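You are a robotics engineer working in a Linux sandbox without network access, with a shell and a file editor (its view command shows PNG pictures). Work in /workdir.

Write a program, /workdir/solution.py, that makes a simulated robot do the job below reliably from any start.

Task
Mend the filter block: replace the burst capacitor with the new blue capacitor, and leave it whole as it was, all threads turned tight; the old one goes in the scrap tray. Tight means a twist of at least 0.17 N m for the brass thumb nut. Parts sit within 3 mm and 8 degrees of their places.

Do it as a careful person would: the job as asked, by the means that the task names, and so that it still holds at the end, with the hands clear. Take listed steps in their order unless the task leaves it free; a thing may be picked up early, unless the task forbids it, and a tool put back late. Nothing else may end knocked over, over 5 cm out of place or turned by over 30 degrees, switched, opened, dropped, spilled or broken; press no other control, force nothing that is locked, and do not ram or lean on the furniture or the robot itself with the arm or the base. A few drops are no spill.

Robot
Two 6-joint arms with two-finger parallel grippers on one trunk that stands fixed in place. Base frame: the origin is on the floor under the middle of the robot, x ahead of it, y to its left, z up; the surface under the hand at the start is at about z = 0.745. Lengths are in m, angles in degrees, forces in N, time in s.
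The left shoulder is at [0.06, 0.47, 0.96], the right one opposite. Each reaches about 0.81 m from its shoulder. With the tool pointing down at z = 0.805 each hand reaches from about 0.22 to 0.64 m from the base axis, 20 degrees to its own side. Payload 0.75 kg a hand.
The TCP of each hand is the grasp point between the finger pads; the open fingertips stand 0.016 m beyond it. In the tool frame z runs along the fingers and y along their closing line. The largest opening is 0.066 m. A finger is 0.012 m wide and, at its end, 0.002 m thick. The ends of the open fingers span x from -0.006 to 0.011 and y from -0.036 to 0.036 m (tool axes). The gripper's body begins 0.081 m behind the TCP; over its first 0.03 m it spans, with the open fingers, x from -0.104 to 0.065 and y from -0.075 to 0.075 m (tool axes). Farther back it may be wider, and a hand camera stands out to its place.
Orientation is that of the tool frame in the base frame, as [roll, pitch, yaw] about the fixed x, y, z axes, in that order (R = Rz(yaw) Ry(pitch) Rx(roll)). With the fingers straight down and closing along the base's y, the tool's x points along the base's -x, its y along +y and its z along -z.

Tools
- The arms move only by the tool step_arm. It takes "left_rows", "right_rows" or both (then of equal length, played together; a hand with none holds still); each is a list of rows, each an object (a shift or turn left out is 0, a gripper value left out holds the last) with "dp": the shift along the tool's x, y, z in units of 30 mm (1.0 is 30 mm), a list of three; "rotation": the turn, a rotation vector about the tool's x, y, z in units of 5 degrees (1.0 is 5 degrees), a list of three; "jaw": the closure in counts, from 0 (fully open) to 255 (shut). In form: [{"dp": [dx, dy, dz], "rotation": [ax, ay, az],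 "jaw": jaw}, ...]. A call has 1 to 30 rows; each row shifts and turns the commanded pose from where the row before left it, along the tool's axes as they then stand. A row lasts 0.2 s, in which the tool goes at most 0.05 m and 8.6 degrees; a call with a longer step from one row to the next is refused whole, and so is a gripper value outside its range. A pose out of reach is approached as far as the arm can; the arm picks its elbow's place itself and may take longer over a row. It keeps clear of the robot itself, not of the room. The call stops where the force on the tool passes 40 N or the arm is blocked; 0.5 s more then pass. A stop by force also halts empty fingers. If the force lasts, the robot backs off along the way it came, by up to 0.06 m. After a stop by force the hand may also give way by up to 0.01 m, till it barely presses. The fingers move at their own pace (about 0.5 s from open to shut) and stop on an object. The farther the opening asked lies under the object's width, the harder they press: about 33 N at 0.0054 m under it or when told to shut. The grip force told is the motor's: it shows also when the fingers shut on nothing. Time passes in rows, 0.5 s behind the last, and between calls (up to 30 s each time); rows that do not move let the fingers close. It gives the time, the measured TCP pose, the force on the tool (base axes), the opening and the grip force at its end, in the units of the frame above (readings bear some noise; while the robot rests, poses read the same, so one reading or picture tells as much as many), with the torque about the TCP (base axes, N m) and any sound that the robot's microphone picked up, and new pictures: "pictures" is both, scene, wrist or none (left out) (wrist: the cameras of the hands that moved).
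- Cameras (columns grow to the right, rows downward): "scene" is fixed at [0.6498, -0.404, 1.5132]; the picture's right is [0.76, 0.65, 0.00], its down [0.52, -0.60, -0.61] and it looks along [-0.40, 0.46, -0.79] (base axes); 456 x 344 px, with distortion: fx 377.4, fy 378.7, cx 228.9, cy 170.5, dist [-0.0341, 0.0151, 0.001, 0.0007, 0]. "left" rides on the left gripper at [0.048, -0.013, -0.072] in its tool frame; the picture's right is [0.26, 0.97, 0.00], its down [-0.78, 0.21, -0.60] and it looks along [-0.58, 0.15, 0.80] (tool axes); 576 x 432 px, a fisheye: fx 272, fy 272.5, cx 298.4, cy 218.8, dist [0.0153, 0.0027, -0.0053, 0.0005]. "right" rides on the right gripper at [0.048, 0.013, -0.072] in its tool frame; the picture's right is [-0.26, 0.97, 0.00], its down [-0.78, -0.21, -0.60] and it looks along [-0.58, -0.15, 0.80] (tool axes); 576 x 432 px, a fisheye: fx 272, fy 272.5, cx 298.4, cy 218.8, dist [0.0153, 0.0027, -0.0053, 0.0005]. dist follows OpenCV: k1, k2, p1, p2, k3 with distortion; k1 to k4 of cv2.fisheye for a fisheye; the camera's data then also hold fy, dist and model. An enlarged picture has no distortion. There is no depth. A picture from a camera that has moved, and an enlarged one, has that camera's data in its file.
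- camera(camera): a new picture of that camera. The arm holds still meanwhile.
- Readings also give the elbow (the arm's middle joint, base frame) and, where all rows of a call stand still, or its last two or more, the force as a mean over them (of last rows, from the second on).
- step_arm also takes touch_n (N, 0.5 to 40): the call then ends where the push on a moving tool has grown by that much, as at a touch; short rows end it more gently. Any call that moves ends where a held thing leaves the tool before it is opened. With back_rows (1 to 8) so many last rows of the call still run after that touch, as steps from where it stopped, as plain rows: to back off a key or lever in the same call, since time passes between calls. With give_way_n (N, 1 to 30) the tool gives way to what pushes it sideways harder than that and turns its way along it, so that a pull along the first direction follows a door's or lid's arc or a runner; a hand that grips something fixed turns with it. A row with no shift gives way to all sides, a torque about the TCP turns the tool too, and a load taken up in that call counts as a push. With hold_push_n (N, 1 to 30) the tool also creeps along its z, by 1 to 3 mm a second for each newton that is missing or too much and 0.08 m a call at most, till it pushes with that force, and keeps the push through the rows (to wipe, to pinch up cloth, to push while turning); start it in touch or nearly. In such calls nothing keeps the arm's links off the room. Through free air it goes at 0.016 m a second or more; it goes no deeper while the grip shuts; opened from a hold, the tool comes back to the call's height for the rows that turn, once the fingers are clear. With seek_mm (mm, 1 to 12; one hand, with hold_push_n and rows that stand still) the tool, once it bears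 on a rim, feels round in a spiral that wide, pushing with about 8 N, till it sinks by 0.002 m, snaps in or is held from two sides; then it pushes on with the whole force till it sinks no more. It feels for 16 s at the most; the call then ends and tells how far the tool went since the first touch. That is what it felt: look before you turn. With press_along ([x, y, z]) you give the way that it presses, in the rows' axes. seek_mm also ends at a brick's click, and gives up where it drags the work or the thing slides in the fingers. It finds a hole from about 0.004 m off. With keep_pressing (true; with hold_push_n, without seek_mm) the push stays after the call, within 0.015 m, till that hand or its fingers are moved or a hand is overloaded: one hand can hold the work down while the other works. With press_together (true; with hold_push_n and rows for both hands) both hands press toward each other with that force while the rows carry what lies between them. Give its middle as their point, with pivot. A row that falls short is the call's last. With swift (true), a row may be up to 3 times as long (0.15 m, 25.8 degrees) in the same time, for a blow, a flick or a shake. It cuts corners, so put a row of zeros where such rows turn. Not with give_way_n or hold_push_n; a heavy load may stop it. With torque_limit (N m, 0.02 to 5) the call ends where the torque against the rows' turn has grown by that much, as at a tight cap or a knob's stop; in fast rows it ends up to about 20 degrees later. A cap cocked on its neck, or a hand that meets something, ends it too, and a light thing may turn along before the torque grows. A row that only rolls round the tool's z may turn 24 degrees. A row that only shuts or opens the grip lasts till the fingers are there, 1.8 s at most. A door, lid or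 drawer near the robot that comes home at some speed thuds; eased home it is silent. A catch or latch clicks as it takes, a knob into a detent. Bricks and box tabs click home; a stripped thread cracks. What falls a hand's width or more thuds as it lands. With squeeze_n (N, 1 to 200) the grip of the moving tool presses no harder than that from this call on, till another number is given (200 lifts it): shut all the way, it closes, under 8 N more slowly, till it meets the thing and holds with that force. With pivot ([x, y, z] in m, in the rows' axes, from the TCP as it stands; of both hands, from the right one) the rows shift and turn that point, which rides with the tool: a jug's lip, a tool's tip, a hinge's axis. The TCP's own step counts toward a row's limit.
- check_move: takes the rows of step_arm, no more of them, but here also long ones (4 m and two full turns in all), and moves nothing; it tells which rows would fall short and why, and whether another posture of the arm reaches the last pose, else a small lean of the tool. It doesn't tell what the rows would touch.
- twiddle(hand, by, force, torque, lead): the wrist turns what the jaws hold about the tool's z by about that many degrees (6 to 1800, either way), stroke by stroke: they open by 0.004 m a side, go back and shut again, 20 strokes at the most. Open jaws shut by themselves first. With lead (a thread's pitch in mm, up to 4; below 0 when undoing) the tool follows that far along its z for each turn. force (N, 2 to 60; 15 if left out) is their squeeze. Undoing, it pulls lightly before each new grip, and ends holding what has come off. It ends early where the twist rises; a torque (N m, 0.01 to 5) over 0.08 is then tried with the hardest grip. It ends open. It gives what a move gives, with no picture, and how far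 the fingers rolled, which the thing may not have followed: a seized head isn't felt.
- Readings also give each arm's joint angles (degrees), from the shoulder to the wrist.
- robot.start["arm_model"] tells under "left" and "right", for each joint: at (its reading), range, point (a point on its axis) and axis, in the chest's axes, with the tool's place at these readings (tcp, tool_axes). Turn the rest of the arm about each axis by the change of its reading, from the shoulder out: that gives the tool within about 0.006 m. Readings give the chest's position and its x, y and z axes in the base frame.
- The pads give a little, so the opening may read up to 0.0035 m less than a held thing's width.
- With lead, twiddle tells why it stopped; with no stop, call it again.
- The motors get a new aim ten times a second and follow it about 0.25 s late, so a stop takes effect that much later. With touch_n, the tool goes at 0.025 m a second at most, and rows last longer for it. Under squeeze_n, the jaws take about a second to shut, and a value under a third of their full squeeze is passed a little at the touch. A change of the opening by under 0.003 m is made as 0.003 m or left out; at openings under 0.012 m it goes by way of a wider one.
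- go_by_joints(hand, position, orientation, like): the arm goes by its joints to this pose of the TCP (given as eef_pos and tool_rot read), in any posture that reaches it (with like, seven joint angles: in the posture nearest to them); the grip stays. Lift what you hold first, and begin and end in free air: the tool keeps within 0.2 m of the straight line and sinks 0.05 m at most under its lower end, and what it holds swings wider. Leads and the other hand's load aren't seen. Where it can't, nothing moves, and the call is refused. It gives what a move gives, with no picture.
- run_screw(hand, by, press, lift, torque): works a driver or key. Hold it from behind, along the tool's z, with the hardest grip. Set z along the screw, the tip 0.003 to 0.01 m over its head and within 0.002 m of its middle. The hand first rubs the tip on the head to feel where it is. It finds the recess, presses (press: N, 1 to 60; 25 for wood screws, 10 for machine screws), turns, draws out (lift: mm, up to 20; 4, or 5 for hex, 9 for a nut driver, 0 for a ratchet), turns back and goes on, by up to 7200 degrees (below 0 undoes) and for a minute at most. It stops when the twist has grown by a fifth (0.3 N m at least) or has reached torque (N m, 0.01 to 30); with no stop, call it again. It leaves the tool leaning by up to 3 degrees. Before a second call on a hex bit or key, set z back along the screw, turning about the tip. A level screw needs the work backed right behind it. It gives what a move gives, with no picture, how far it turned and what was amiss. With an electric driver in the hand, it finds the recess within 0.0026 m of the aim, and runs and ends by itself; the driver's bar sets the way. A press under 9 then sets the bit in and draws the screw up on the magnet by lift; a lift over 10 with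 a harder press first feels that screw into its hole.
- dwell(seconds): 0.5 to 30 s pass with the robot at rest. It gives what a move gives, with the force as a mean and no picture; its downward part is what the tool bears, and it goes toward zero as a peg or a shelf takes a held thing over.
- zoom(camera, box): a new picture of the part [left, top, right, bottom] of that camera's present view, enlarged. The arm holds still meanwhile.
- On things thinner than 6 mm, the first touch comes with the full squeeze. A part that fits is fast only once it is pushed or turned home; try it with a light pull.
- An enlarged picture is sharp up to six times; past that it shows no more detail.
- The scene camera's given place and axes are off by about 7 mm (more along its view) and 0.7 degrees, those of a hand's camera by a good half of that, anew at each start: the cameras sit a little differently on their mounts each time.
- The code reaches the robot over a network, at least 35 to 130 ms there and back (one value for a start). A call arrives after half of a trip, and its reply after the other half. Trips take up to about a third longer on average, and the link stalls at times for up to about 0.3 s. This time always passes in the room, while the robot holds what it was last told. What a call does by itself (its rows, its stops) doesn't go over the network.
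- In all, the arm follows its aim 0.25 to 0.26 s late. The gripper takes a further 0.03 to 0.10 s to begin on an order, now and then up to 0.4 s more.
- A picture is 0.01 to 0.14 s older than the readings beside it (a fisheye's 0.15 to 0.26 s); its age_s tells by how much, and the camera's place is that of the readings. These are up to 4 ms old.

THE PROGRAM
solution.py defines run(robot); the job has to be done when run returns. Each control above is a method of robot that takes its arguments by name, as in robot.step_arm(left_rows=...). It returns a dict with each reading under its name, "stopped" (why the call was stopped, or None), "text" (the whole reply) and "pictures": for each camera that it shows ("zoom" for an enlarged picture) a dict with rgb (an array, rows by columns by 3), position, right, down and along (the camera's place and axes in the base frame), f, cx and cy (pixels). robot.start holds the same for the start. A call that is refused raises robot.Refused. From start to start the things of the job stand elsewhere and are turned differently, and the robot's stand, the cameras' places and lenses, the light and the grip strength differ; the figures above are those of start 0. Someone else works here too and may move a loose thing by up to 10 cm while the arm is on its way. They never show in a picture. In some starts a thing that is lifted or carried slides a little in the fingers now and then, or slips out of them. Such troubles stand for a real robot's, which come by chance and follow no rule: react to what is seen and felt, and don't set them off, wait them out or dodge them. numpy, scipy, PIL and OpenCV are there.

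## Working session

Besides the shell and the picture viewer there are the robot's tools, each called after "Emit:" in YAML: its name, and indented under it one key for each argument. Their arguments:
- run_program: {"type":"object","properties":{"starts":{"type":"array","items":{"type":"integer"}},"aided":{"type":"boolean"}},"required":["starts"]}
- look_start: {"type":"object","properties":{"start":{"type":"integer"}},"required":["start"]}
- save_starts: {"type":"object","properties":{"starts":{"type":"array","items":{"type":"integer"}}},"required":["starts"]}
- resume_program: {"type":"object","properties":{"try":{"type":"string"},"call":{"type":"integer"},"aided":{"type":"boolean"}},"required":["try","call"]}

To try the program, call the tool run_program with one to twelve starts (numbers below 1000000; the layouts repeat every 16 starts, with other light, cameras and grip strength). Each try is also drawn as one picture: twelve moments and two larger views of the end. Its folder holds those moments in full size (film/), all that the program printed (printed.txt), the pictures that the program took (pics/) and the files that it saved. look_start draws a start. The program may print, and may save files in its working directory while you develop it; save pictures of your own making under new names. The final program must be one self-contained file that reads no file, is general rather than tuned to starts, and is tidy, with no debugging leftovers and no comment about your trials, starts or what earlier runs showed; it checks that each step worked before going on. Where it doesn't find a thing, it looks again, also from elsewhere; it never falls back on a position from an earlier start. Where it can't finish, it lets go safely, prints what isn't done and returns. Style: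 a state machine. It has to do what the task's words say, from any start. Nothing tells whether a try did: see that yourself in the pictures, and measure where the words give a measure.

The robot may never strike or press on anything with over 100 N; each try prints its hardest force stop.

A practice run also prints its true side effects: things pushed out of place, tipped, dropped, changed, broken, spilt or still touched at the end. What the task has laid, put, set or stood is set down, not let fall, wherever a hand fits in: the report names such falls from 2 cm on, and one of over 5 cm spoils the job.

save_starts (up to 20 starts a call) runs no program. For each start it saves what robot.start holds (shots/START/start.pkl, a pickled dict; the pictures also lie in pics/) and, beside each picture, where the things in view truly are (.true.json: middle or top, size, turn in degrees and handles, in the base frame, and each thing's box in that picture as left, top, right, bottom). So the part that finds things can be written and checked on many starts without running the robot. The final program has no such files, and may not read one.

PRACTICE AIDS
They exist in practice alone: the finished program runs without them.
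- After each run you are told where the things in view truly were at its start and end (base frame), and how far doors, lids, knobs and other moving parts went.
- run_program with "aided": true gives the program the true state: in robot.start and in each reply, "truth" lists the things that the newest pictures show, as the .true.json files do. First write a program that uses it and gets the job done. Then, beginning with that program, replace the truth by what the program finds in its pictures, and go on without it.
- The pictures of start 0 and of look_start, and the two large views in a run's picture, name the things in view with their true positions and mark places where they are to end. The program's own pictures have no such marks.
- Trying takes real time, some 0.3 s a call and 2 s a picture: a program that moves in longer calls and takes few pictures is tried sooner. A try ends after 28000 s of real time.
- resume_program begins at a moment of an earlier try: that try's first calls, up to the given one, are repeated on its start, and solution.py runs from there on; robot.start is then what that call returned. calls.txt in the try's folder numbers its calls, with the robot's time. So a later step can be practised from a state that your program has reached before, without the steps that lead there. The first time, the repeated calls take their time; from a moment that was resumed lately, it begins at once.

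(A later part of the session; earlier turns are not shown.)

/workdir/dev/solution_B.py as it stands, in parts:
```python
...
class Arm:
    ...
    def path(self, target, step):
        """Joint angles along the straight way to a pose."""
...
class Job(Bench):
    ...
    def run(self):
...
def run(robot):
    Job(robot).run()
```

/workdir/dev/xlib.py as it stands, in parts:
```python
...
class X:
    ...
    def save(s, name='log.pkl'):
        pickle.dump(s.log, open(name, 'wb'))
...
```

Emit:
run_program:
  starts: [300,301,302,303,304,305,306,307,308,309,310,311]
  aided: false

```text
start 300: the program ran to its end; ended at 718 s after 369 calls; force stops 0; side effects: none; picture: runs/056_start300/film.png
truly, at the start (base frame, m): grey filter cover middle [0.375, -0.02, 0.8], turned -90.0 degrees; blue capacitor middle [0.339, 0.173, 0.768], turned 1.0 degrees; brass thumb nut middle [0.375, 0.044, 0.823], turned -90.0 degrees; brass thumb nut middle [0.375, -0.084, 0.823], turned -90.0 degrees; scrap tray top [0.398, -0.245, 0.761], turned -90.0 degrees; scrap tray middle [0.398, -0.245, 0.769], turned -90.0 degrees; filter block middle [0.403, -0.02, 0.793], turned -90.0 degrees; speaker plug middle [0.528, -0.22, 0.752], turned -177.0 degrees; filter board middle [0.388, -0.02, 0.761], turned -90.0 degrees; blackened fuse middle [0.537, 0.165, 0.779], turned -90.0 degrees; dummy load middle [0.608, -0.14, 0.781], turned -90.0 degrees; glass fuse middle [0.537, 0.21, 0.779], turned -90.0 degrees; spare preamp valve middle [0.585, 0.195, 0.798], turned -90.0 degrees; speaker lead middle [0.574, -0.365, 0.748]; spare rectifier valve middle [0.58, 0.31, 0.815], turned -90.0 degrees; valve rack middle [0.565, 0.25, 0.756], turned -90.0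 degrees
truly, at the end (base frame, m): grey filter cover middle [0.374, -0.022, 0.8], turned -91.0 degrees; brass thumb nut middle [0.374, 0.043, 0.823], turned 170.0 degrees; brass thumb nut middle [0.374, -0.085, 0.823], turned 157.0 degrees; burst capacitor middle [0.373, -0.26, 0.772], turned -59.0 degrees; scrap tray top [0.398, -0.245, 0.761], turned -90.0 degrees; scrap tray middle [0.398, -0.245, 0.769], turned -90.0 degrees; spare power valve middle [0.58, 0.37, 0.817], turned -90.0 degrees; spare rectifier valve middle [0.58, 0.31, 0.815], turned -90.0 degrees; speaker plug middle [0.528, -0.22, 0.752], turned -177.0 degrees; speaker lead middle [0.574, -0.365, 0.748]; glass fuse middle [0.537, 0.21, 0.779], turned -90.0 degrees; valve rack middle [0.565, 0.25, 0.756], turned -90.0 degrees; glass beaker middle [0.63, 0.455, 0.8], turned -90.0 degrees; blackened fuse middle [0.537, 0.165, 0.779], turned -90.0 degrees; spare preamp valve middle [0.585, 0.195, 0.798], turned -90.0 degrees; filter block middle [0.402, -0.021, 0.793], turned -90.0 degrees
truly, parts that move: bench outlet switch turns from -12 (shut) to 12 (open) degrees: -12 at the start, -12 to -12 on the way, -12 at the end; test button slides from 0 (shut) to 2 (open) mm: -0 at the start, -0 to -0 on the way, -0 at the end; valve type knob turns from -50 (shut) to 100 (open) degrees: -0 at the start, -0 to -0 on the way, -0 at the end

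start 301: the program ran to its end; ended at 677 s after 387 calls; force stops 0; side effects: none; picture: runs/056_start301/film.png
truly, at the start (base frame, m): grey filter cover middle [0.425, 0.03, 0.8], turned -90.0 degrees; blue capacitor middle [0.347, 0.036, 0.768], turned -103.0 degrees; brass thumb nut middle [0.425, 0.094, 0.823], turned -90.0 degrees; brass thumb nut middle [0.425, -0.034, 0.823], turned -90.0 degrees; scrap tray top [0.448, -0.195, 0.761], turned -90.0 degrees; filter block middle [0.453, 0.03, 0.793], turned -90.0 degrees; filter board middle [0.438, 0.03, 0.761], turned -90.0 degrees; scrap tray middle [0.448, -0.195, 0.769], turned -90.0 degrees; spare preamp valve middle [0.635, 0.245, 0.798], turned -90.0 degrees; spare rectifier valve middle [0.63, 0.36, 0.815], turned -90.0 degrees; valve rack middle [0.615, 0.3, 0.756], turned -90.0 degrees
truly, at the end (base frame, m): grey filter cover middle [0.423, 0.029, 0.8], turned -90.0 degrees; brass thumb nut middle [0.424, 0.093, 0.823], turned 129.0 degrees; brass thumb nut middle [0.424, -0.035, 0.823], turned 156.0 degrees; burst capacitor middle [0.466, -0.21, 0.772], turned 121.0 degrees; scrap tray top [0.448, -0.195, 0.761], turned -90.0 degrees; scrap tray middle [0.448, -0.195, 0.769], turned -90.0 degrees; spare rectifier valve middle [0.63, 0.36, 0.815], turned -90.0 degrees; glass fuse middle [0.587, 0.26, 0.779], turned -90.0 degrees; blackened fuse middle [0.587, 0.215, 0.779], turned -90.0 degrees; valve rack middle [0.615, 0.3, 0.756], turned -90.0 degrees; speaker lead middle [0.624, -0.315, 0.748]; spare preamp valve middle [0.635, 0.245, 0.798], turned -90.0 degrees; speaker plug middle [0.578, -0.17, 0.752], turned -177.0 degrees; filter block middle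 [0.452, 0.029, 0.793], turned -90.0 degrees; filter board middle [0.438, 0.03, 0.761], turned -90.0 degrees
truly, parts that move: test button slides from 0 (shut) to 2 (open) mm: -0 at the start, -0 to -0 on the way, -0 at the end; valve type knob turns from -50 (shut) to 100 (open) degrees: -0 at the start, -0 to -0 on the way, -0 at the end; bench outlet switch turns from -12 (shut) to 12 (open) degrees: -12 at the start, -12 to -12 on the way, -12 at the end

start 302: the program ran to its end; ended at 725 s after 380 calls; force stops 0; side effects: none; picture: runs/056_start302/film.png
truly, at the start (base frame, m): grey filter cover middle [0.425, 0.03, 0.8], turned -90.0 degrees; blue capacitor middle [0.404, 0.181, 0.768], turned -11.0 degrees; brass thumb nut middle [0.425, 0.094, 0.823], turned -90.0 degrees; brass thumb nut middle [0.425, -0.034, 0.823], turned -90.0 degrees; scrap tray top [0.448, -0.195, 0.761], turned -90.0 degrees; scrap tray middle [0.448, -0.195, 0.769], turned -90.0 degrees; filter block middle [0.453, 0.03, 0.793], turned -90.0 degrees; filter board middle [0.438, 0.03, 0.761], turned -90.0 degrees; speaker plug middle [0.578, -0.17, 0.752], turned -177.0 degrees; dummy load middle [0.658, -0.09, 0.781], turned -90.0 degrees; speaker lead middle [0.624, -0.315, 0.748]
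truly, at the end (base frame, m): grey filter cover middle [0.424, 0.028, 0.8], turned -91.0 degrees; brass thumb nut middle [0.424, 0.093, 0.823], turned 126.0 degrees; brass thumb nut middle [0.424, -0.035, 0.823], turned 141.0 degrees; burst capacitor middle [0.467, -0.212, 0.772], turned 119.0 degrees; scrap tray top [0.448, -0.195, 0.761], turned -90.0 degrees; scrap tray middle [0.448, -0.195, 0.769], turned -90.0 degrees; spare power valve middle [0.63, 0.42, 0.817], turned -90.0 degrees; spare rectifier valve middle [0.63, 0.36, 0.815], turned -90.0 degrees; glass fuse middle [0.587, 0.26, 0.779], turned -90.0 degrees; blackened fuse middle [0.587, 0.215, 0.779], turned -90.0 degrees; valve rack middle [0.615, 0.3, 0.756], turned -90.0 degrees; spare preamp valve middle [0.635, 0.245, 0.798], turned -90.0 degrees; speaker lead middle [0.624, -0.315, 0.748]; speaker plug middle [0.578, -0.17, 0.752], turned -177.0 degrees; filter block middle [0.452, 0.029, 0.793], turned -90.0 degrees; filter board middle [0.438, 0.03, 0.761], turned -90.0 degrees
truly, parts that move: test button slides from 0 (shut) to 2 (open) mm: -0 at the start, -0 to -0 on the way, -0 at the end; valve type knob turns from -50 (shut) to 100 (open) degrees: -0 at the start, -0 to -0 on the way, -0 at the end; bench outlet switch turns from -12 (shut) to 12 (open) degrees: -12 at the start, -12 to -12 on the way, -12 at the end

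start 303: the program ran to its end; ended at 674 s after 370 calls; force stops 0; side effects: none; picture: runs/056_start303/film.png
truly, at the start (base frame, m): grey filter cover middle [0.325, 0.03, 0.8], turned -90.0 degrees; blue capacitor middle [0.399, 0.248, 0.768], turned -138.0 degrees; brass thumb nut middle [0.325, 0.094, 0.823], turned -90.0 degrees; brass thumb nut middle [0.325, -0.034, 0.823], turned -90.0 degrees; scrap tray top [0.348, -0.195, 0.761], turned -90.0 degrees; scrap tray middle [0.348, -0.195, 0.769], turned -90.0 degrees; filter block middle [0.353, 0.03, 0.793], turned -90.0 degrees; filter board middle [0.338, 0.03, 0.761], turned -90.0 degrees; speaker plug middle [0.478, -0.17, 0.752], turned -177.0 degrees; dummy load middle [0.558, -0.09, 0.781], turned -90.0 degrees; blackened fuse middle [0.487, 0.215, 0.779], turned -90.0 degrees; glass fuse middle [0.487, 0.26, 0.779], turned -90.0 degrees; spare preamp valve middle [0.535, 0.245, 0.798], turned -90.0 degrees; speaker lead middle [0.524, -0.315, 0.748]; valve rack middle [0.515, 0.3, 0.756], turned -90.0 degrees; amplifier plug middle [0.655, 0.022, 0.793], turned -90.0 degrees
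truly, at the end (base frame, m): grey filter cover middle [0.325, 0.03, 0.8], turned -90.0 degrees; brass thumb nut middle [0.324, 0.093, 0.823], turned 154.0 degrees; brass thumb nut middle [0.324, -0.035, 0.823], turned 153.0 degrees; burst capacitor middle [0.365, -0.204, 0.772], turned -59.0 degrees; scrap tray top [0.348, -0.195, 0.761], turned -90.0 degrees; spare rectifier valve middle [0.53, 0.36, 0.815], turned -90.0 degrees; scrap tray middle [0.348, -0.195, 0.769], turned -90.0 degrees; glass fuse middle [0.487, 0.26, 0.779], turned -90.0 degrees; valve rack middle [0.515, 0.3, 0.756], turned -90.0 degrees; blackened fuse middle [0.487, 0.215, 0.779], turned -90.0 degrees; spare preamp valve middle [0.535, 0.245, 0.798], turned -90.0 degrees; speaker lead middle [0.524, -0.315, 0.748]; speaker plug middle [0.478, -0.17, 0.752], turned -177.0 degrees; amplifier cord middle [0.611, -0.328, 0.768]; valve type knob middle [0.661, 0.32, 0.829], turned to -0.0 degrees (shut -50.0, open 100.0); filter block middle [0.352, 0.029, 0.793], turned -90.0 degrees
truly, parts that move: valve tester switch turns from -12 (shut) to 12 (open) degrees: -12 at the start, -12 to -12 on the way, -12 at the end; bench outlet switch turns from -12 (shut) to 12 (open) degrees: -12 at the start, -12 to -12 on the way, -12 at the end; valve type knob turns from -50 (shut) to 100 (open) degrees: -0 at the start, -0 to -0 on the way, -0 at the end; test button slides from 0 (shut) to 2 (open) mm: -0 at the start, -0 to -0 on the way, -0 at the end; rectifier retainer turns from 0 (shut) to 14 (open) degrees: -0 at the start, -0 to -0 on the way, -0 at the end

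start 304: the program ran to its end; ended at 698 s after 374 calls; force stops 0; side effects: none; picture: runs/056_start304/film.png
truly, at the start (base frame, m): grey filter cover middle [0.375, 0.03, 0.8], turned -90.0 degrees; blue capacitor middle [0.472, 0.245, 0.768], turned 171.0 degrees; brass thumb nut middle [0.375, 0.094, 0.823], turned -90.0 degrees; brass thumb nut middle [0.375, -0.034, 0.823], turned -90.0 degrees; scrap tray top [0.398, -0.195, 0.761], turned -90.0 degrees; filter block middle [0.403, 0.03, 0.793], turned -90.0 degrees; filter board middle [0.388, 0.03, 0.761], turned -90.0 degrees; scrap tray middle [0.398, -0.195, 0.769], turned -90.0 degrees; spare preamp valve middle [0.585, 0.245, 0.798], turned -90.0 degrees; speaker plug middle [0.528, -0.17, 0.752], turned -177.0 degrees; spare rectifier valve middle [0.58, 0.36, 0.815], turned -90.0 degrees; valve rack middle [0.565, 0.3, 0.756], turned -90.0 degrees; dummy load middle [0.607, -0.09, 0.781], turned -90.0 degrees; spare power valve middle [0.58, 0.42, 0.817], turned -90.0 degrees
truly, at the end (base frame, m): grey filter cover middle [0.374, 0.028, 0.8], turned -89.0 degrees; brass thumb nut middle [0.374, 0.093, 0.823], turned 127.0 degrees; brass thumb nut middle [0.374, -0.035, 0.823], turned 159.0 degrees; burst capacitor middle [0.418, -0.208, 0.772], turned -59.0 degrees; scrap tray top [0.398, -0.195, 0.761], turned -90.0 degrees; scrap tray middle [0.398, -0.195, 0.769], turned -90.0 degrees; spare rectifier valve middle [0.58, 0.36, 0.815], turned -90.0 degrees; spare power valve middle [0.58, 0.42, 0.817], turned -90.0 degrees; blackened fuse middle [0.537, 0.215, 0.779], turned -90.0 degrees; valve rack middle [0.565, 0.3, 0.756], turned -90.0 degrees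; spare preamp valve middle [0.585, 0.245, 0.798], turned -90.0 degrees; speaker lead middle [0.574, -0.315, 0.748]; speaker plug middle [0.528, -0.17, 0.752], turned -177.0 degrees; glass beaker middle [0.63, 0.505, 0.8], turned -90.0 degrees; filter block middle [0.402, 0.029, 0.793], turned -90.0 degrees; filter board middle [0.388, 0.03, 0.761], turned -90.0 degrees
truly, parts that move: test button slides from 0 (shut) to 2 (open) mm: -0 at the start, -0 to -0 on the way, -0 at the end; valve type knob turns from -50 (shut) to 100 (open) degrees: -0 at the start, -0 to -0 on the way, -0 at the end; bench outlet switch turns from -12 (shut) to 12 (open) degrees: -12 at the start, -12 to -12 on the way, -12 at the end

start 305: the program ran to its end; ended at 664 s after 371 calls; force stops 0; side effects: none; picture: runs/056_start305/film.png
truly, at the start (base frame, m): grey filter cover middle [0.475, 0.13, 0.8], turned -90.0 degrees; blue capacitor middle [0.514, 0.366, 0.768], turned -54.0 degrees; brass thumb nut middle [0.475, 0.194, 0.823], turned -90.0 degrees; brass thumb nut middle [0.475, 0.066, 0.823], turned -90.0 degrees; scrap tray top [0.498, -0.095, 0.761], turned -90.0 degrees; filter block middle [0.503, 0.13, 0.793], turned -90.0 degrees; filter board middle [0.488, 0.13, 0.761], turned -90.0 degrees; blackened fuse middle [0.637, 0.315, 0.779], turned -90.0 degrees; scrap tray middle [0.498, -0.095, 0.769], turned -90.0 degrees; glass fuse middle [0.637, 0.36, 0.779], turned -90.0 degrees; spare preamp valve middle [0.685, 0.345, 0.798], turned -90.0 degrees; spare rectifier valve middle [0.68, 0.46, 0.815], turned -90.0 degrees; valve rack middle [0.665, 0.4, 0.756], turned -90.0 degrees; spare power valve middle [0.68,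 0.52, 0.817], turned -90.0 degrees
truly, at the end (base frame, m): grey filter cover middle [0.474, 0.131, 0.8], turned -90.0 degrees; brass thumb nut middle [0.474, 0.195, 0.823], turned 156.0 degrees; brass thumb nut middle [0.474, 0.067, 0.823], turned 88.0 degrees; burst capacitor middle [0.479, -0.088, 0.772], turned -150.0 degrees; scrap tray top [0.498, -0.095, 0.761], turned -90.0 degrees; filter block middle [0.502, 0.131, 0.793], turned -90.0 degrees; filter board middle [0.488, 0.13, 0.761], turned -90.0 degrees; glass fuse middle [0.637, 0.36, 0.779], turned -90.0 degrees; blackened fuse middle [0.637, 0.315, 0.779], turned -90.0 degrees; scrap tray middle [0.498, -0.095, 0.769], turned -90.0 degrees; spare rectifier valve middle [0.68, 0.46, 0.815], turned -90.0 degrees; valve rack middle [0.665, 0.4, 0.756], turned -90.0 degrees; spare preamp valve middle [0.685, 0.345, 0.798], turned -90.0 degrees; spare power valve middle [0.68, 0.52, 0.817], turned -90.0 degrees
truly, parts that move: test button slides from 0 (shut) to 2 (open) mm: -0 at the start, -0 to -0 on the way, -0 at the end; valve type knob turns from -50 (shut) to 100 (open) degrees: -0 at the start, -0 to -0 on the way, -0 at the end; bench outlet switch turns from -12 (shut) to 12 (open) degrees: -12 at the start, -12 to -12 on the way, -12 at the end; valve tester switch turns from -12 (shut) to 12 (open) degrees: -12 at the start, -12 to -12 on the way, -12 at the end

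start 306: the program ran to its end; ended at 737 s after 403 calls; force stops 0; side effects: none; picture: runs/056_start306/film.png
truly, at the start (base frame, m): grey filter cover middle [0.375, 0.03, 0.8], turned -90.0 degrees; blue capacitor middle [0.387, 0.226, 0.768], turned -55.0 degrees; brass thumb nut middle [0.375, 0.094, 0.823], turned -90.0 degrees; brass thumb nut middle [0.375, -0.034, 0.823], turned -90.0 degrees; scrap tray top [0.398, -0.195, 0.761], turned -90.0 degrees; scrap tray middle [0.398, -0.195, 0.769], turned -90.0 degrees; filter block middle [0.403, 0.03, 0.793], turned -90.0 degrees; blackened fuse middle [0.537, 0.215, 0.779], turned -90.0 degrees; glass fuse middle [0.537, 0.26, 0.779], turned -90.0 degrees; filter board middle [0.388, 0.03, 0.761], turned -90.0 degrees; spare preamp valve middle [0.585, 0.245, 0.798], turned -90.0 degrees; spare rectifier valve middle [0.58, 0.36, 0.815], turned -90.0 degrees; valve rack middle [0.565, 0.3, 0.756], turned -90.0 degrees; speaker plug middle [0.528, -0.17, 0.752], turned -177.0 degrees; spare power valve middle [0.58, 0.42, 0.817], turned -90.0 degrees; dummy load middle [0.607, -0.09, 0.781], turned -90.0 degrees
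truly, at the end (base frame, m): grey filter cover middle [0.374, 0.028, 0.8], turned -90.0 degrees; brass thumb nut middle [0.374, 0.093, 0.823], turned 127.0 degrees; brass thumb nut middle [0.374, -0.035, 0.823], turned 157.0 degrees; burst capacitor middle [0.419, -0.209, 0.772], turned -60.0 degrees; scrap tray top [0.398, -0.195, 0.761], turned -90.0 degrees; scrap tray middle [0.398, -0.195, 0.769], turned -90.0 degrees; spare rectifier valve middle [0.58, 0.36, 0.815], turned -90.0 degrees; blackened fuse middle [0.537, 0.215, 0.779], turned -90.0 degrees; valve rack middle [0.565, 0.3, 0.756], turned -90.0 degrees; spare preamp valve middle [0.585, 0.245, 0.798], turned -90.0 degrees; speaker lead middle [0.574, -0.315, 0.748]; speaker plug middle [0.528, -0.17, 0.752], turned -177.0 degrees; filter block middle [0.402, 0.029, 0.793], turned -90.0 degrees; filter board middle [0.388, 0.03, 0.761], turned -90.0 degrees; amplifier cord middle [0.661, -0.328, 0.768]; valve type knob middle [0.711, 0.32, 0.829], turned to -0.0 degrees (shut -50.0, open 100.0)
truly, parts that move: test button slides from 0 (shut) to 2 (open) mm: -0 at the start, -0 to -0 on the way, -0 at the end; bench outlet switch turns from -12 (shut) to 12 (open) degrees: -12 at the start, -12 to -12 on the way, -12 at the end; valve type knob turns from -50 (shut) to 100 (open) degrees: -0 at the start, -0 to -0 on the way, -0 at the end

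start 307: the program ran to its end; ended at 657 s after 374 calls; force stops 0; side effects: none; picture: runs/056_start307/film.png
truly, at the start (base frame, m): grey filter cover middle [0.425, 0.08, 0.8], turned -90.0 degrees; blue capacitor middle [0.344, 0.152, 0.768], turned -86.0 degrees; brass thumb nut middle [0.425, 0.144, 0.823], turned -90.0 degrees; brass thumb nut middle [0.425, 0.016, 0.823], turned -90.0 degrees; scrap tray top [0.448, -0.145, 0.761], turned -90.0 degrees; scrap tray middle [0.448, -0.145, 0.769], turned -90.0 degrees; filter block middle [0.453, 0.08, 0.793], turned -90.0 degrees; filter board middle [0.438, 0.08, 0.761], turned -90.0 degrees; speaker plug middle [0.578, -0.12, 0.752], turned -177.0 degrees; dummy load middle [0.657, -0.04, 0.781], turned -90.0 degrees; speaker lead middle [0.624, -0.265, 0.748]
truly, at the end (base frame, m): grey filter cover middle [0.425, 0.08, 0.8], turned -90.0 degrees; brass thumb nut middle [0.424, 0.144, 0.823], turned 157.0 degrees; brass thumb nut middle [0.424, 0.016, 0.823], turned 125.0 degrees; burst capacitor middle [0.424, -0.134, 0.772], turned -149.0 degrees; scrap tray top [0.448, -0.145, 0.761], turned -90.0 degrees; scrap tray middle [0.448, -0.145, 0.769], turned -90.0 degrees; blackened fuse middle [0.587, 0.265, 0.779], turned -90.0 degrees; valve rack middle [0.615, 0.35, 0.756], turned -90.0 degrees; spare preamp valve middle [0.635, 0.295, 0.798], turned -90.0 degrees; filter block middle [0.452, 0.08, 0.793], turned -90.0 degrees; filter board middle [0.438, 0.08, 0.761], turned -90.0 degrees; speaker lead middle [0.624, -0.265, 0.748]; rectifier retainer middle [0.673, -0.588, 0.857], turned to -0.0 degrees (shut 0.0, open 14.0); speaker plug middle [0.578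, -0.12, 0.752], turned -177.0 degrees
truly, parts that move: test button slides from 0 (shut) to 2 (open) mm: -0 at the start, -0 to -0 on the way, -0 at the end; valve type knob turns from -50 (shut) to 100 (open) degrees: -0 at the start, -0 to -0 on the way, -0 at the end; bench outlet switch turns from -12 (shut) to 12 (open) degrees: -12 at the start, -12 to -12 on the way, -12 at the end; rectifier retainer turns from 0 (shut) to 14 (open) degrees: -0 at the start, -0 to -0 on the way, -0 at the end

start 308: the program ran to its end; ended at 706 s after 391 calls; force stops 0; side effects: none; picture: runs/056_start308/film.png
truly, at the start (base frame, m): grey filter cover middle [0.425, -0.02, 0.8], turned -90.0 degrees; blue capacitor middle [0.411, 0.216, 0.768], turned 60.0 degrees; brass thumb nut middle [0.425, 0.044, 0.823], turned -90.0 degrees; brass thumb nut middle [0.425, -0.084, 0.823], turned -90.0 degrees; scrap tray top [0.448, -0.245, 0.761], turned -90.0 degrees; scrap tray middle [0.448, -0.245, 0.769], turned -90.0 degrees; filter block middle [0.453, -0.02, 0.793], turned -90.0 degrees; filter board middle [0.438, -0.02, 0.761], turned -90.0 degrees; speaker plug middle [0.578, -0.22, 0.752], turned -177.0 degrees; spare preamp valve middle [0.635, 0.195, 0.798], turned -90.0 degrees; dummy load middle [0.657, -0.14, 0.781], turned -90.0 degrees; valve rack middle [0.615, 0.25, 0.756], turned -90.0 degrees; spare rectifier valve middle [0.63, 0.31, 0.815], turned -90.0 degrees; speaker lead middle [0.624, -0.365, 0.748]; spare power valve middle [0.63, 0.37, 0.817], turned -90.0 degrees
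truly, at the end (base frame, m): grey filter cover middle [0.425, -0.021, 0.8], turned -90.0 degrees; brass thumb nut middle [0.424, 0.043, 0.823], turned -105.0 degrees; brass thumb nut middle [0.424, -0.085, 0.823], turned 157.0 degrees; burst capacitor middle [0.468, -0.235, 0.772], turned -61.0 degrees; scrap tray top [0.448, -0.245, 0.761], turned -90.0 degrees; scrap tray middle [0.448, -0.245, 0.769], turned -90.0 degrees; spare power valve middle [0.63, 0.37, 0.817], turned -90.0 degrees; spare rectifier valve middle [0.63, 0.31, 0.815], turned -90.0 degrees; glass fuse middle [0.587, 0.21, 0.779], turned -90.0 degrees; speaker plug middle [0.578, -0.22, 0.752], turned -177.0 degrees; speaker lead middle [0.624, -0.365, 0.748]; valve rack middle [0.615, 0.25, 0.756], turned -90.0 degrees; blackened fuse middle [0.587, 0.165, 0.779], turned -90.0 degrees; spare preamp valve middle [0.635, 0.195, 0.798], turned -90.0 degrees; glass beaker middle [0.68, 0.455, 0.8], turned -90.0 degrees; filter block middle [0.452, -0.021, 0.793], turned -90.0 degrees
truly, parts that move: test button slides from 0 (shut) to 2 (open) mm: -0 at the start, -0 to -0 on the way, -0 at the end; valve type knob turns from -50 (shut) to 100 (open) degrees: -0 at the start, -0 to -0 on the way, -0 at the end; bench outlet switch turns from -12 (shut) to 12 (open) degrees: -12 at the start, -12 to -12 on the way, -12 at the end

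start 309: the program ran to its end; ended at 706 s after 375 calls; force stops 0; side effects: none; picture: runs/056_start309/film.png
truly, at the start (base frame, m): grey filter cover middle [0.375, 0.13, 0.8], turned -90.0 degrees; blue capacitor middle [0.34, 0.267, 0.768], turned 44.0 degrees; brass thumb nut middle [0.375, 0.194, 0.823], turned -90.0 degrees; brass thumb nut middle [0.375, 0.066, 0.823], turned -90.0 degrees; scrap tray top [0.398, -0.095, 0.761], turned -90.0 degrees; scrap tray middle [0.398, -0.095, 0.769], turned -90.0 degrees; filter block middle [0.403, 0.13, 0.793], turned -90.0 degrees; filter board middle [0.388, 0.13, 0.761], turned -90.0 degrees; speaker plug middle [0.528, -0.07, 0.752], turned -177.0 degrees; dummy load middle [0.608, 0.01, 0.781], turned -90.0 degrees; spare preamp valve middle [0.585, 0.345, 0.798], turned -90.0 degrees; spare rectifier valve middle [0.58, 0.46, 0.815], turned -90.0 degrees; speaker lead middle [0.574, -0.215, 0.748]; valve rack middle [0.565, 0.4, 0.756], turned -90.0 degrees; spare power valve middle [0.58, 0.52, 0.817], turned -90.0 degrees; amplifier plug middle [0.705, 0.122, 0.793], turned -90.0 degrees
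truly, at the end (base frame, m): grey filter cover middle [0.374, 0.129, 0.8], turned -90.0 degrees; brass thumb nut middle [0.374, 0.194, 0.823], turned 160.0 degrees; brass thumb nut middle [0.374, 0.066, 0.823], turned 129.0 degrees; burst capacitor middle [0.367, -0.084, 0.772], turned -151.0 degrees; scrap tray top [0.398, -0.095, 0.761], turned -90.0 degrees; filter block middle [0.402, 0.13, 0.793], turned -90.0 degrees; spare preamp valve middle [0.585, 0.345, 0.798], turned -90.0 degrees; filter board middle [0.388, 0.13, 0.761], turned -90.0 degrees; valve rack middle [0.565, 0.4, 0.756], turned -90.0 degrees; spare power valve middle [0.58, 0.52, 0.817], turned -90.0 degrees; rectifier retainer middle [0.623, -0.538, 0.857], turned to -0.0 degrees (shut 0.0, open 14.0); scrap tray middle [0.398, -0.095, 0.769], turned -90.0 degrees; speaker lead middle [0.574, -0.215, 0.748]; rectifier valve middle [0.637, -0.547, 0.833], turned -91.0 degrees; left power valve retainer middle [0.622, -0.604, 0.857], turned to -0.0 degrees (shut 0.0, open 14.0); power valve middle [0.636, -0.613, 0.831], turned -91.0 degrees
truly, parts that move: amplifier power switch turns from -18 (shut) to 18 (open) degrees: -18 at the start, -18 to -18 on the way, -18 at the end; test button slides from 0 (shut) to 2 (open) mm: -0 at the start, -0 to -0 on the way, -0 at the end; valve type knob turns from -50 (shut) to 100 (open) degrees: -0 at the start, -0 to -0 on the way, -0 at the end; bench outlet switch turns from -12 (shut) to 12 (open) degrees: -12 at the start, -12 to -12 on the way, -12 at the end; rectifier retainer turns from 0 (shut) to 14 (open) degrees: -0 at the start, -0 to -0 on the way, -0 at the end; left power valve retainer turns from 0 (shut) to 14 (open) degrees: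 -0 at the start, -0 to -0 on the way, -0 at the end

start 310: the program ran to its end; ended at 722 s after 392 calls; force stops 0; side effects: none; picture: runs/056_start310/film.png
truly, at the start (base frame, m): grey filter cover middle [0.425, 0.03, 0.8], turned -90.0 degrees; blue capacitor middle [0.35, 0.137, 0.768], turned -171.0 degrees; brass thumb nut middle [0.425, 0.094, 0.823], turned -90.0 degrees; brass thumb nut middle [0.425, -0.034, 0.823], turned -90.0 degrees; scrap tray top [0.448, -0.195, 0.761], turned -90.0 degrees; scrap tray middle [0.448, -0.195, 0.769], turned -90.0 degrees; filter block middle [0.453, 0.03, 0.793], turned -90.0 degrees; filter board middle [0.438, 0.03, 0.761], turned -90.0 degrees; speaker plug middle [0.578, -0.17, 0.752], turned -177.0 degrees; dummy load middle [0.657, -0.09, 0.781], turned -90.0 degrees; spare preamp valve middle [0.635, 0.245, 0.798], turned -90.0 degrees; speaker lead middle [0.624, -0.315, 0.748]; spare rectifier valve middle [0.63, 0.36, 0.815], turned -90.0 degrees
truly, at the end (base frame, m): grey filter cover middle [0.423, 0.03, 0.8], turned -90.0 degrees; brass thumb nut middle [0.424, 0.093, 0.823], turned 76.0 degrees; brass thumb nut middle [0.424, -0.035, 0.823], turned 158.0 degrees; burst capacitor middle [0.466, -0.21, 0.772], turned 121.0 degrees; scrap tray top [0.448, -0.195, 0.761], turned -90.0 degrees; scrap tray middle [0.448, -0.195, 0.769], turned -90.0 degrees; spare rectifier valve middle [0.63, 0.36, 0.815], turned -90.0 degrees; spare power valve middle [0.63, 0.42, 0.817], turned -90.0 degrees; blackened fuse middle [0.587, 0.215, 0.779], turned -90.0 degrees; valve rack middle [0.615, 0.3, 0.756], turned -90.0 degrees; spare preamp valve middle [0.635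, 0.245, 0.798], turned -90.0 degrees; speaker lead middle [0.624, -0.315, 0.748]; speaker plug middle [0.578, -0.17, 0.752], turned -177.0 degrees; filter block middle [0.452, 0.029, 0.793], turned -90.0 degrees; filter board middle [0.438, 0.029, 0.761], turned -90.0 degrees; glass beaker middle [0.68, 0.505, 0.8], turned -90.0 degrees
truly, parts that move: test button slides from 0 (shut) to 2 (open) mm: -0 at the start, -0 to -0 on the way, -0 at the end; valve type knob turns from -50 (shut) to 100 (open) degrees: -0 at the start, -0 to -0 on the way, -0 at the end; bench outlet switch turns from -12 (shut) to 12 (open) degrees: -12 at the start, -12 to -12 on the way, -12 at the end
put_aside: the left nut is not in the fingers

start 311: the program ran to its end; ended at 686 s after 369 calls; force stops 0; side effects: none; picture: runs/056_start311/film.png
truly, at the start (base frame, m): grey filter cover middle [0.375, -0.02, 0.8], turned -90.0 degrees; blue capacitor middle [0.356, 0.11, 0.768], turned 76.0 degrees; brass thumb nut middle [0.375, 0.044, 0.823], turned -90.0 degrees; brass thumb nut middle [0.375, -0.084, 0.823], turned -90.0 degrees; scrap tray top [0.398, -0.245, 0.761], turned -90.0 degrees; scrap tray middle [0.398, -0.245, 0.769], turned -90.0 degrees; filter block middle [0.403, -0.02, 0.793], turned -90.0 degrees; filter board middle [0.388, -0.02, 0.761], turned -90.0 degrees; speaker plug middle [0.528, -0.22, 0.752], turned -177.0 degrees; dummy load middle [0.608, -0.14, 0.781], turned -90.0 degrees; spare preamp valve middle [0.585, 0.195, 0.798], turned -90.0 degrees; speaker lead middle [0.574, -0.365, 0.748]; valve rack middle [0.565, 0.25, 0.756], turned -90.0 degrees; spare rectifier valve middle [0.58, 0.31, 0.815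], turned -90.0 degrees
truly, at the end (base frame, m): grey filter cover middle [0.375, -0.02, 0.8], turned -90.0 degrees; brass thumb nut middle [0.374, 0.043, 0.823], turned 128.0 degrees; brass thumb nut middle [0.374, -0.085, 0.823], turned 141.0 degrees; burst capacitor middle [0.418, -0.259, 0.772], turned -60.0 degrees; scrap tray top [0.398, -0.245, 0.761], turned -90.0 degrees; scrap tray middle [0.398, -0.245, 0.769], turned -90.0 degrees; spare rectifier valve middle [0.58, 0.31, 0.815], turned -90.0 degrees; glass fuse middle [0.537, 0.21, 0.779], turned -90.0 degrees; speaker plug middle [0.528, -0.22, 0.752], turned -177.0 degrees; speaker lead middle [0.574, -0.365, 0.748]; valve rack middle [0.565, 0.25, 0.756], turned -90.0 degrees; blackened fuse middle [0.537, 0.165, 0.779], turned -90.0 degrees; spare preamp valve middle [0.585, 0.195, 0.798], turned -90.0 degrees; amplifier cord middle [0.661, -0.378, 0.768]; paint brush middle [0.57, 0.64, 0.753], turned -82.0 degrees; filter block middle [0.402, -0.021, 0.793], turned -90.0 degrees
truly, parts that move: test button slides from 0 (shut) to 2 (open) mm: -0 at the start, -0 to -0 on the way, -0 at the end; valve type knob turns from -50 (shut) to 100 (open) degrees: -0 at the start, -0 to -0 on the way, -0 at the end; bench outlet switch turns from -12 (shut) to 12 (open) degrees: -12 at the start, -12 to -12 on the way, -12 at the end
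```

View /workdir/runs/056_start310/film.png

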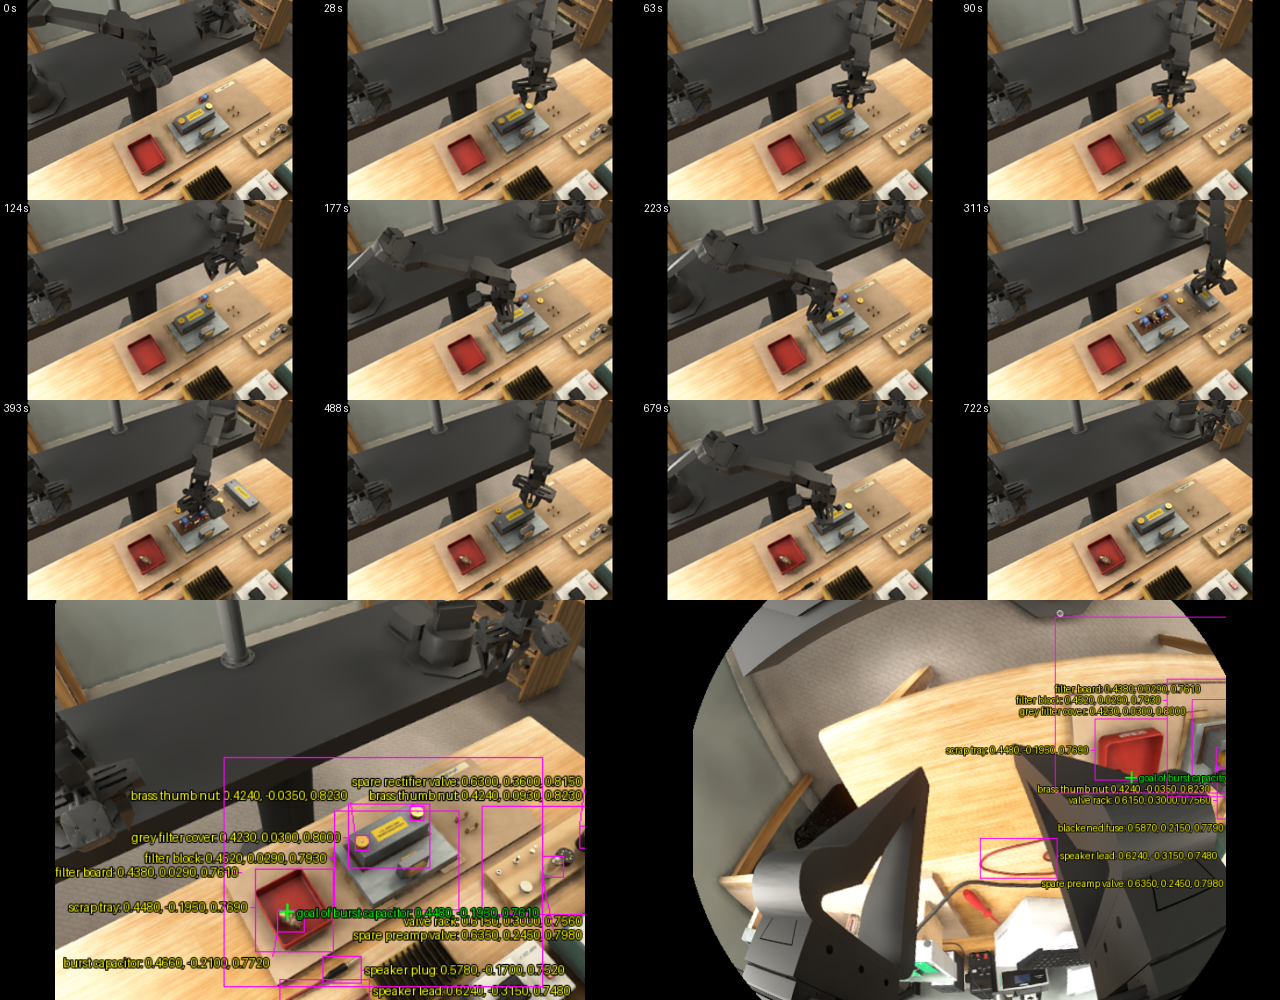

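```bash
cd /workdir; ls runs/056_start310 runs/056_start310/film; tail -30 runs/056_start310/calls.txt | cut -c1-260; cat runs/056_start3*/printed.txt
```

```text
runs/056_start310:
calls.txt
film
film.png
pics
printed.txt
solution.py

runs/056_start310/film:
00_0s.png
01_28s.png
02_63s.png
03_90s.png
04_124s.png
05_177s.png
06_223s.png
07_311s.png
08_393s.png
09_488s.png
10_679s.png
11_722s.png
363 654.5 s step_arm
364 655.7 s step_arm
365 659.1 s step_arm
366 660.2 s step_arm
367 661.4 s step_arm
368 663.0 s step_arm
369 666.4 s step_arm
370 667.7 s step_arm
371 671.1 s step_arm
372 672.7 s step_arm
373 677.4 s step_arm
374 679.0 s step_arm
375 682.5 s step_arm
376 684.0 s step_arm
377 688.6 s step_arm
378 689.6 s step_arm
379 693.0 s step_arm
380 694.6 s step_arm
381 699.1 s step_arm
382 700.2 s step_arm
383 703.3 s step_arm
384 704.5 s step_arm
385 705.7 s step_arm
386 706.6 s step_arm
387 710.3 s step_arm
388 712.3 s step_arm
389 713.4 s step_arm
390 714.6 s step_arm
391 715.4 s step_arm
392 721.8 s step_arm
put_aside: the left nut is not in the fingers
```

```bash
cd /workdir && ls runs/056_start310/pics | grep -v json | tr '\n' ' ' ; echo; cat dev/mont.py; ls runs/056_start310/pics | grep json | head -3; cat runs/056_start310/pics/$(ls runs/056_start310/pics | grep json | sed -n 10p) | head -c 900
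```

```text
000_left.png 000_right.png 000_scene.png 004_zoom.png 005_left.png 009_zoom.png 010_right.png 014_left.png 016_left.png 073_left.png 075_left.png 077_left.png 092_left.png 093_zoom.png 103_right.png 105_right.png 152_right.png 153_zoom.png 162_left.png 164_left.png 166_left.png 176_left.png 177_zoom.png 185_left.png 190_right.png 192_right.png 204_right.png 207_right.png 208_zoom.png 215_right.png 220_left.png 222_left.png 229_left.png 230_zoom.png 234_left.png 235_zoom.png 240_zoom.png 248_zoom.png 255_left.png 257_left.png 265_left.png 266_zoom.png 269_left.png 270_zoom.png 273_zoom.png 280_left.png 283_left.png 285_left.png 292_left.png 293_zoom.png 298_left.png 299_zoom.png 301_zoom.png 306_left.png 308_left.png 355_right.png 357_right.png 367_right.png 368_zoom.png 374_right.png 375_zoom.png 378_right.png 379_zoom.png 381_zoom.png 387_right.png 389_right.png 
#!/usr/bin/env python3
import sys
from PIL import Image, ImageDraw
import os
# usage: mont.py cols cell files...
cols=int(sys.argv[1]); cell=int(sys.argv[2]); fs=sys.argv[3:]
ims=[Image.open(f).convert('RGB') for f in fs]
ims=[i.resize((cell,int(i.height*cell/i.width)),Image.LANCZOS) for i in ims]
h=max(i.height for i in ims); rows=(len(ims)+cols-1)//cols
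M=Image.new('RGB',(cols*cell,rows*h)); d=ImageDraw.Draw(M)
for k,(i,f) in enumerate(zip(ims,fs)):
    M.paste(i,((k%cols)*cell,(k//cols)*h)); d.text(((k%cols)*cell+3,(k//cols)*h+3),os.path.basename(f)[:-4],fill=(0,255,0))
M.save('/tmp/m.png')
000_left.json
000_right.json
000_scene.json
{"position": [0.3476, 0.1352, 1.0178], "right": [-0.2128, 0.9769, 0.0191], "down": [0.7915, 0.1609, 0.5896], "along": [0.5729, 0.1406, -0.8074], "f": 272.0, "cx": 298.4, "cy": 218.8, "fy": 272.5, "dist": [0.0153, 0.0027, -0.0053, 0.0005], "model": "fisheye", "age_s": 0.165}
```

```bash
cd /workdir/runs/056_start310/pics && python3 /workdir/dev/mont.py 3 420 234_left.png 240_zoom.png 248_zoom.png 255_left.png 257_left.png 265_left.png
```

```text
(no output)
```

View /tmp/m.png

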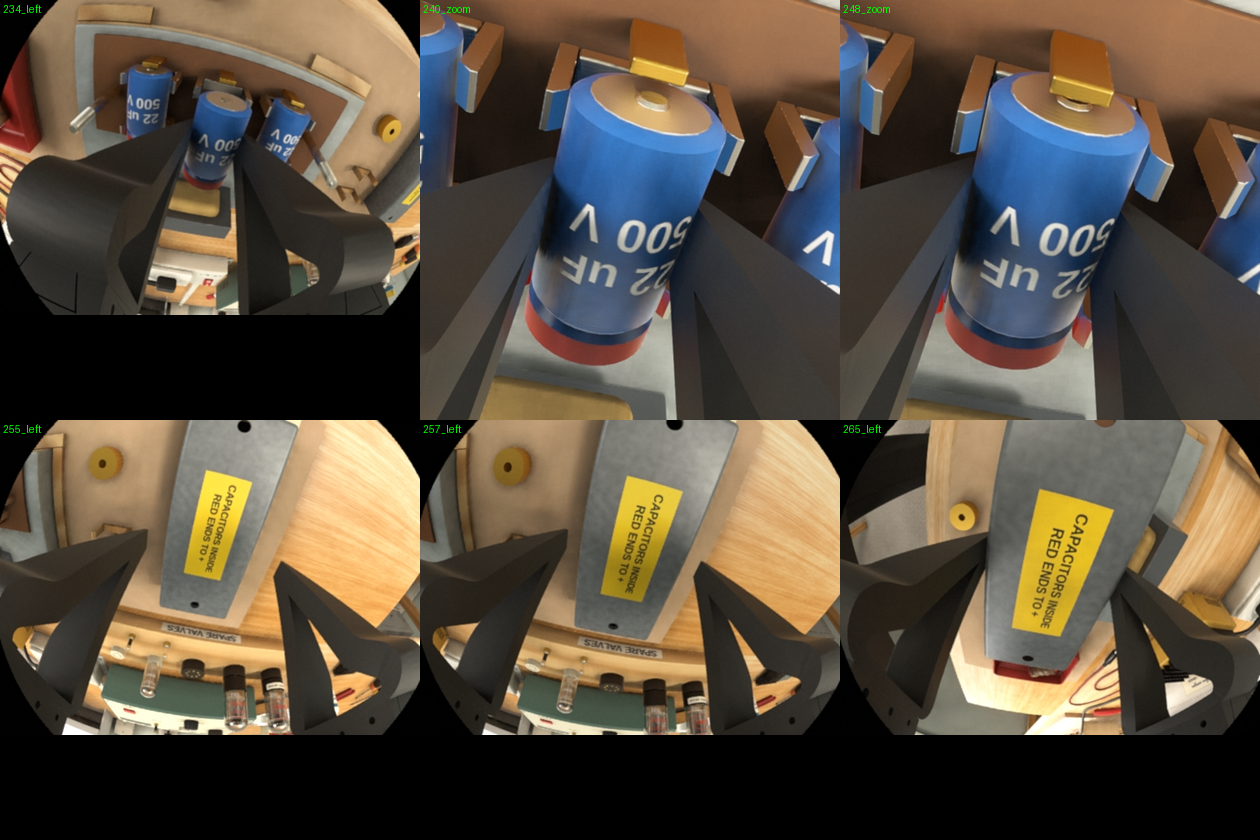

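```bash
cd /workdir && cat > dev/capshots.py <<'EOF'
#!/usr/bin/env python3
"""last blue zoom of each try of a run -> /tmp/m.png"""
import sys, glob, os, subprocess
import numpy as np
from PIL import Image
out=[]
for d in sorted(glob.glob(f'/workdir/runs/{sys.argv[1]}_start*')):
    last=None
    for f in sorted(glob.glob(d+'/pics/*_zoom.png')):
        a=np.asarray(Image.open(f).convert('RGB').resize((64,64)),float)
        if (((a[...,2]-a[...,0])/(a[...,2]+a[...,0]+30))>0.3).mean()>0.08: last=f
    g=f"/tmp/{d.split('start')[-1]}_{os.path.basename(last)}"
    Image.open(last).save(g); out.append(g)
subprocess.run(['python3','/workdir/dev/mont.py','4','300',*out])
EOF
python3 dev/capshots.py 056
```

```text
(no output)
```

View /tmp/m.png

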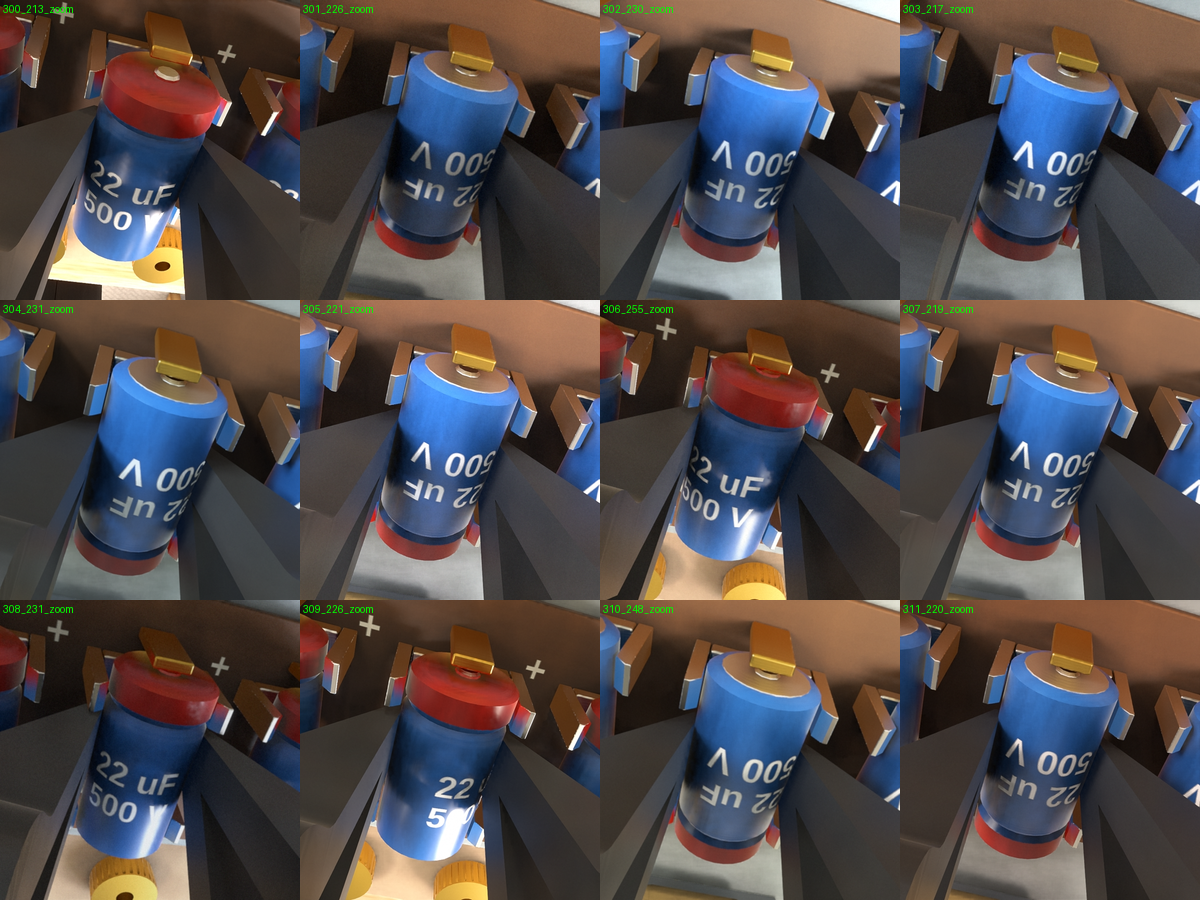

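```bash
cd /workdir/runs/056_start300/pics && ls | grep -v json | tr '\n' ' ' | cut -c 300-900; fs=$(ls *.png | awk -F_ '$1>=205 && $1<=240'); echo $fs; python3 /workdir/dev/mont.py 4 320 $fs
```

```text
4_right.png 173_right.png 176_right.png 177_zoom.png 185_right.png 189_left.png 191_left.png 201_left.png 202_zoom.png 207_left.png 208_zoom.png 210_left.png 211_zoom.png 213_zoom.png 216_zoom.png 224_right.png 226_right.png 236_right.png 237_zoom.png 241_right.png 242_zoom.png 249_zoom.png 256_right.png 261_left.png 263_left.png 269_left.png 270_zoom.png 272_left.png 273_zoom.png 280_zoom.png 285_left.png 287_left.png 338_right.png 340_right.png 349_right.png 350_zoom.png 353_right.png 354_zoom.png 357_right.png 358_zoom.png 360_zoom.png 366_right.png 368_right.png 
207_left.png 208_zoom.png 210_left.png 211_zoom.png 213_zoom.png 216_zoom.png 224_right.png 226_right.png 236_right.png 237_zoom.png
```

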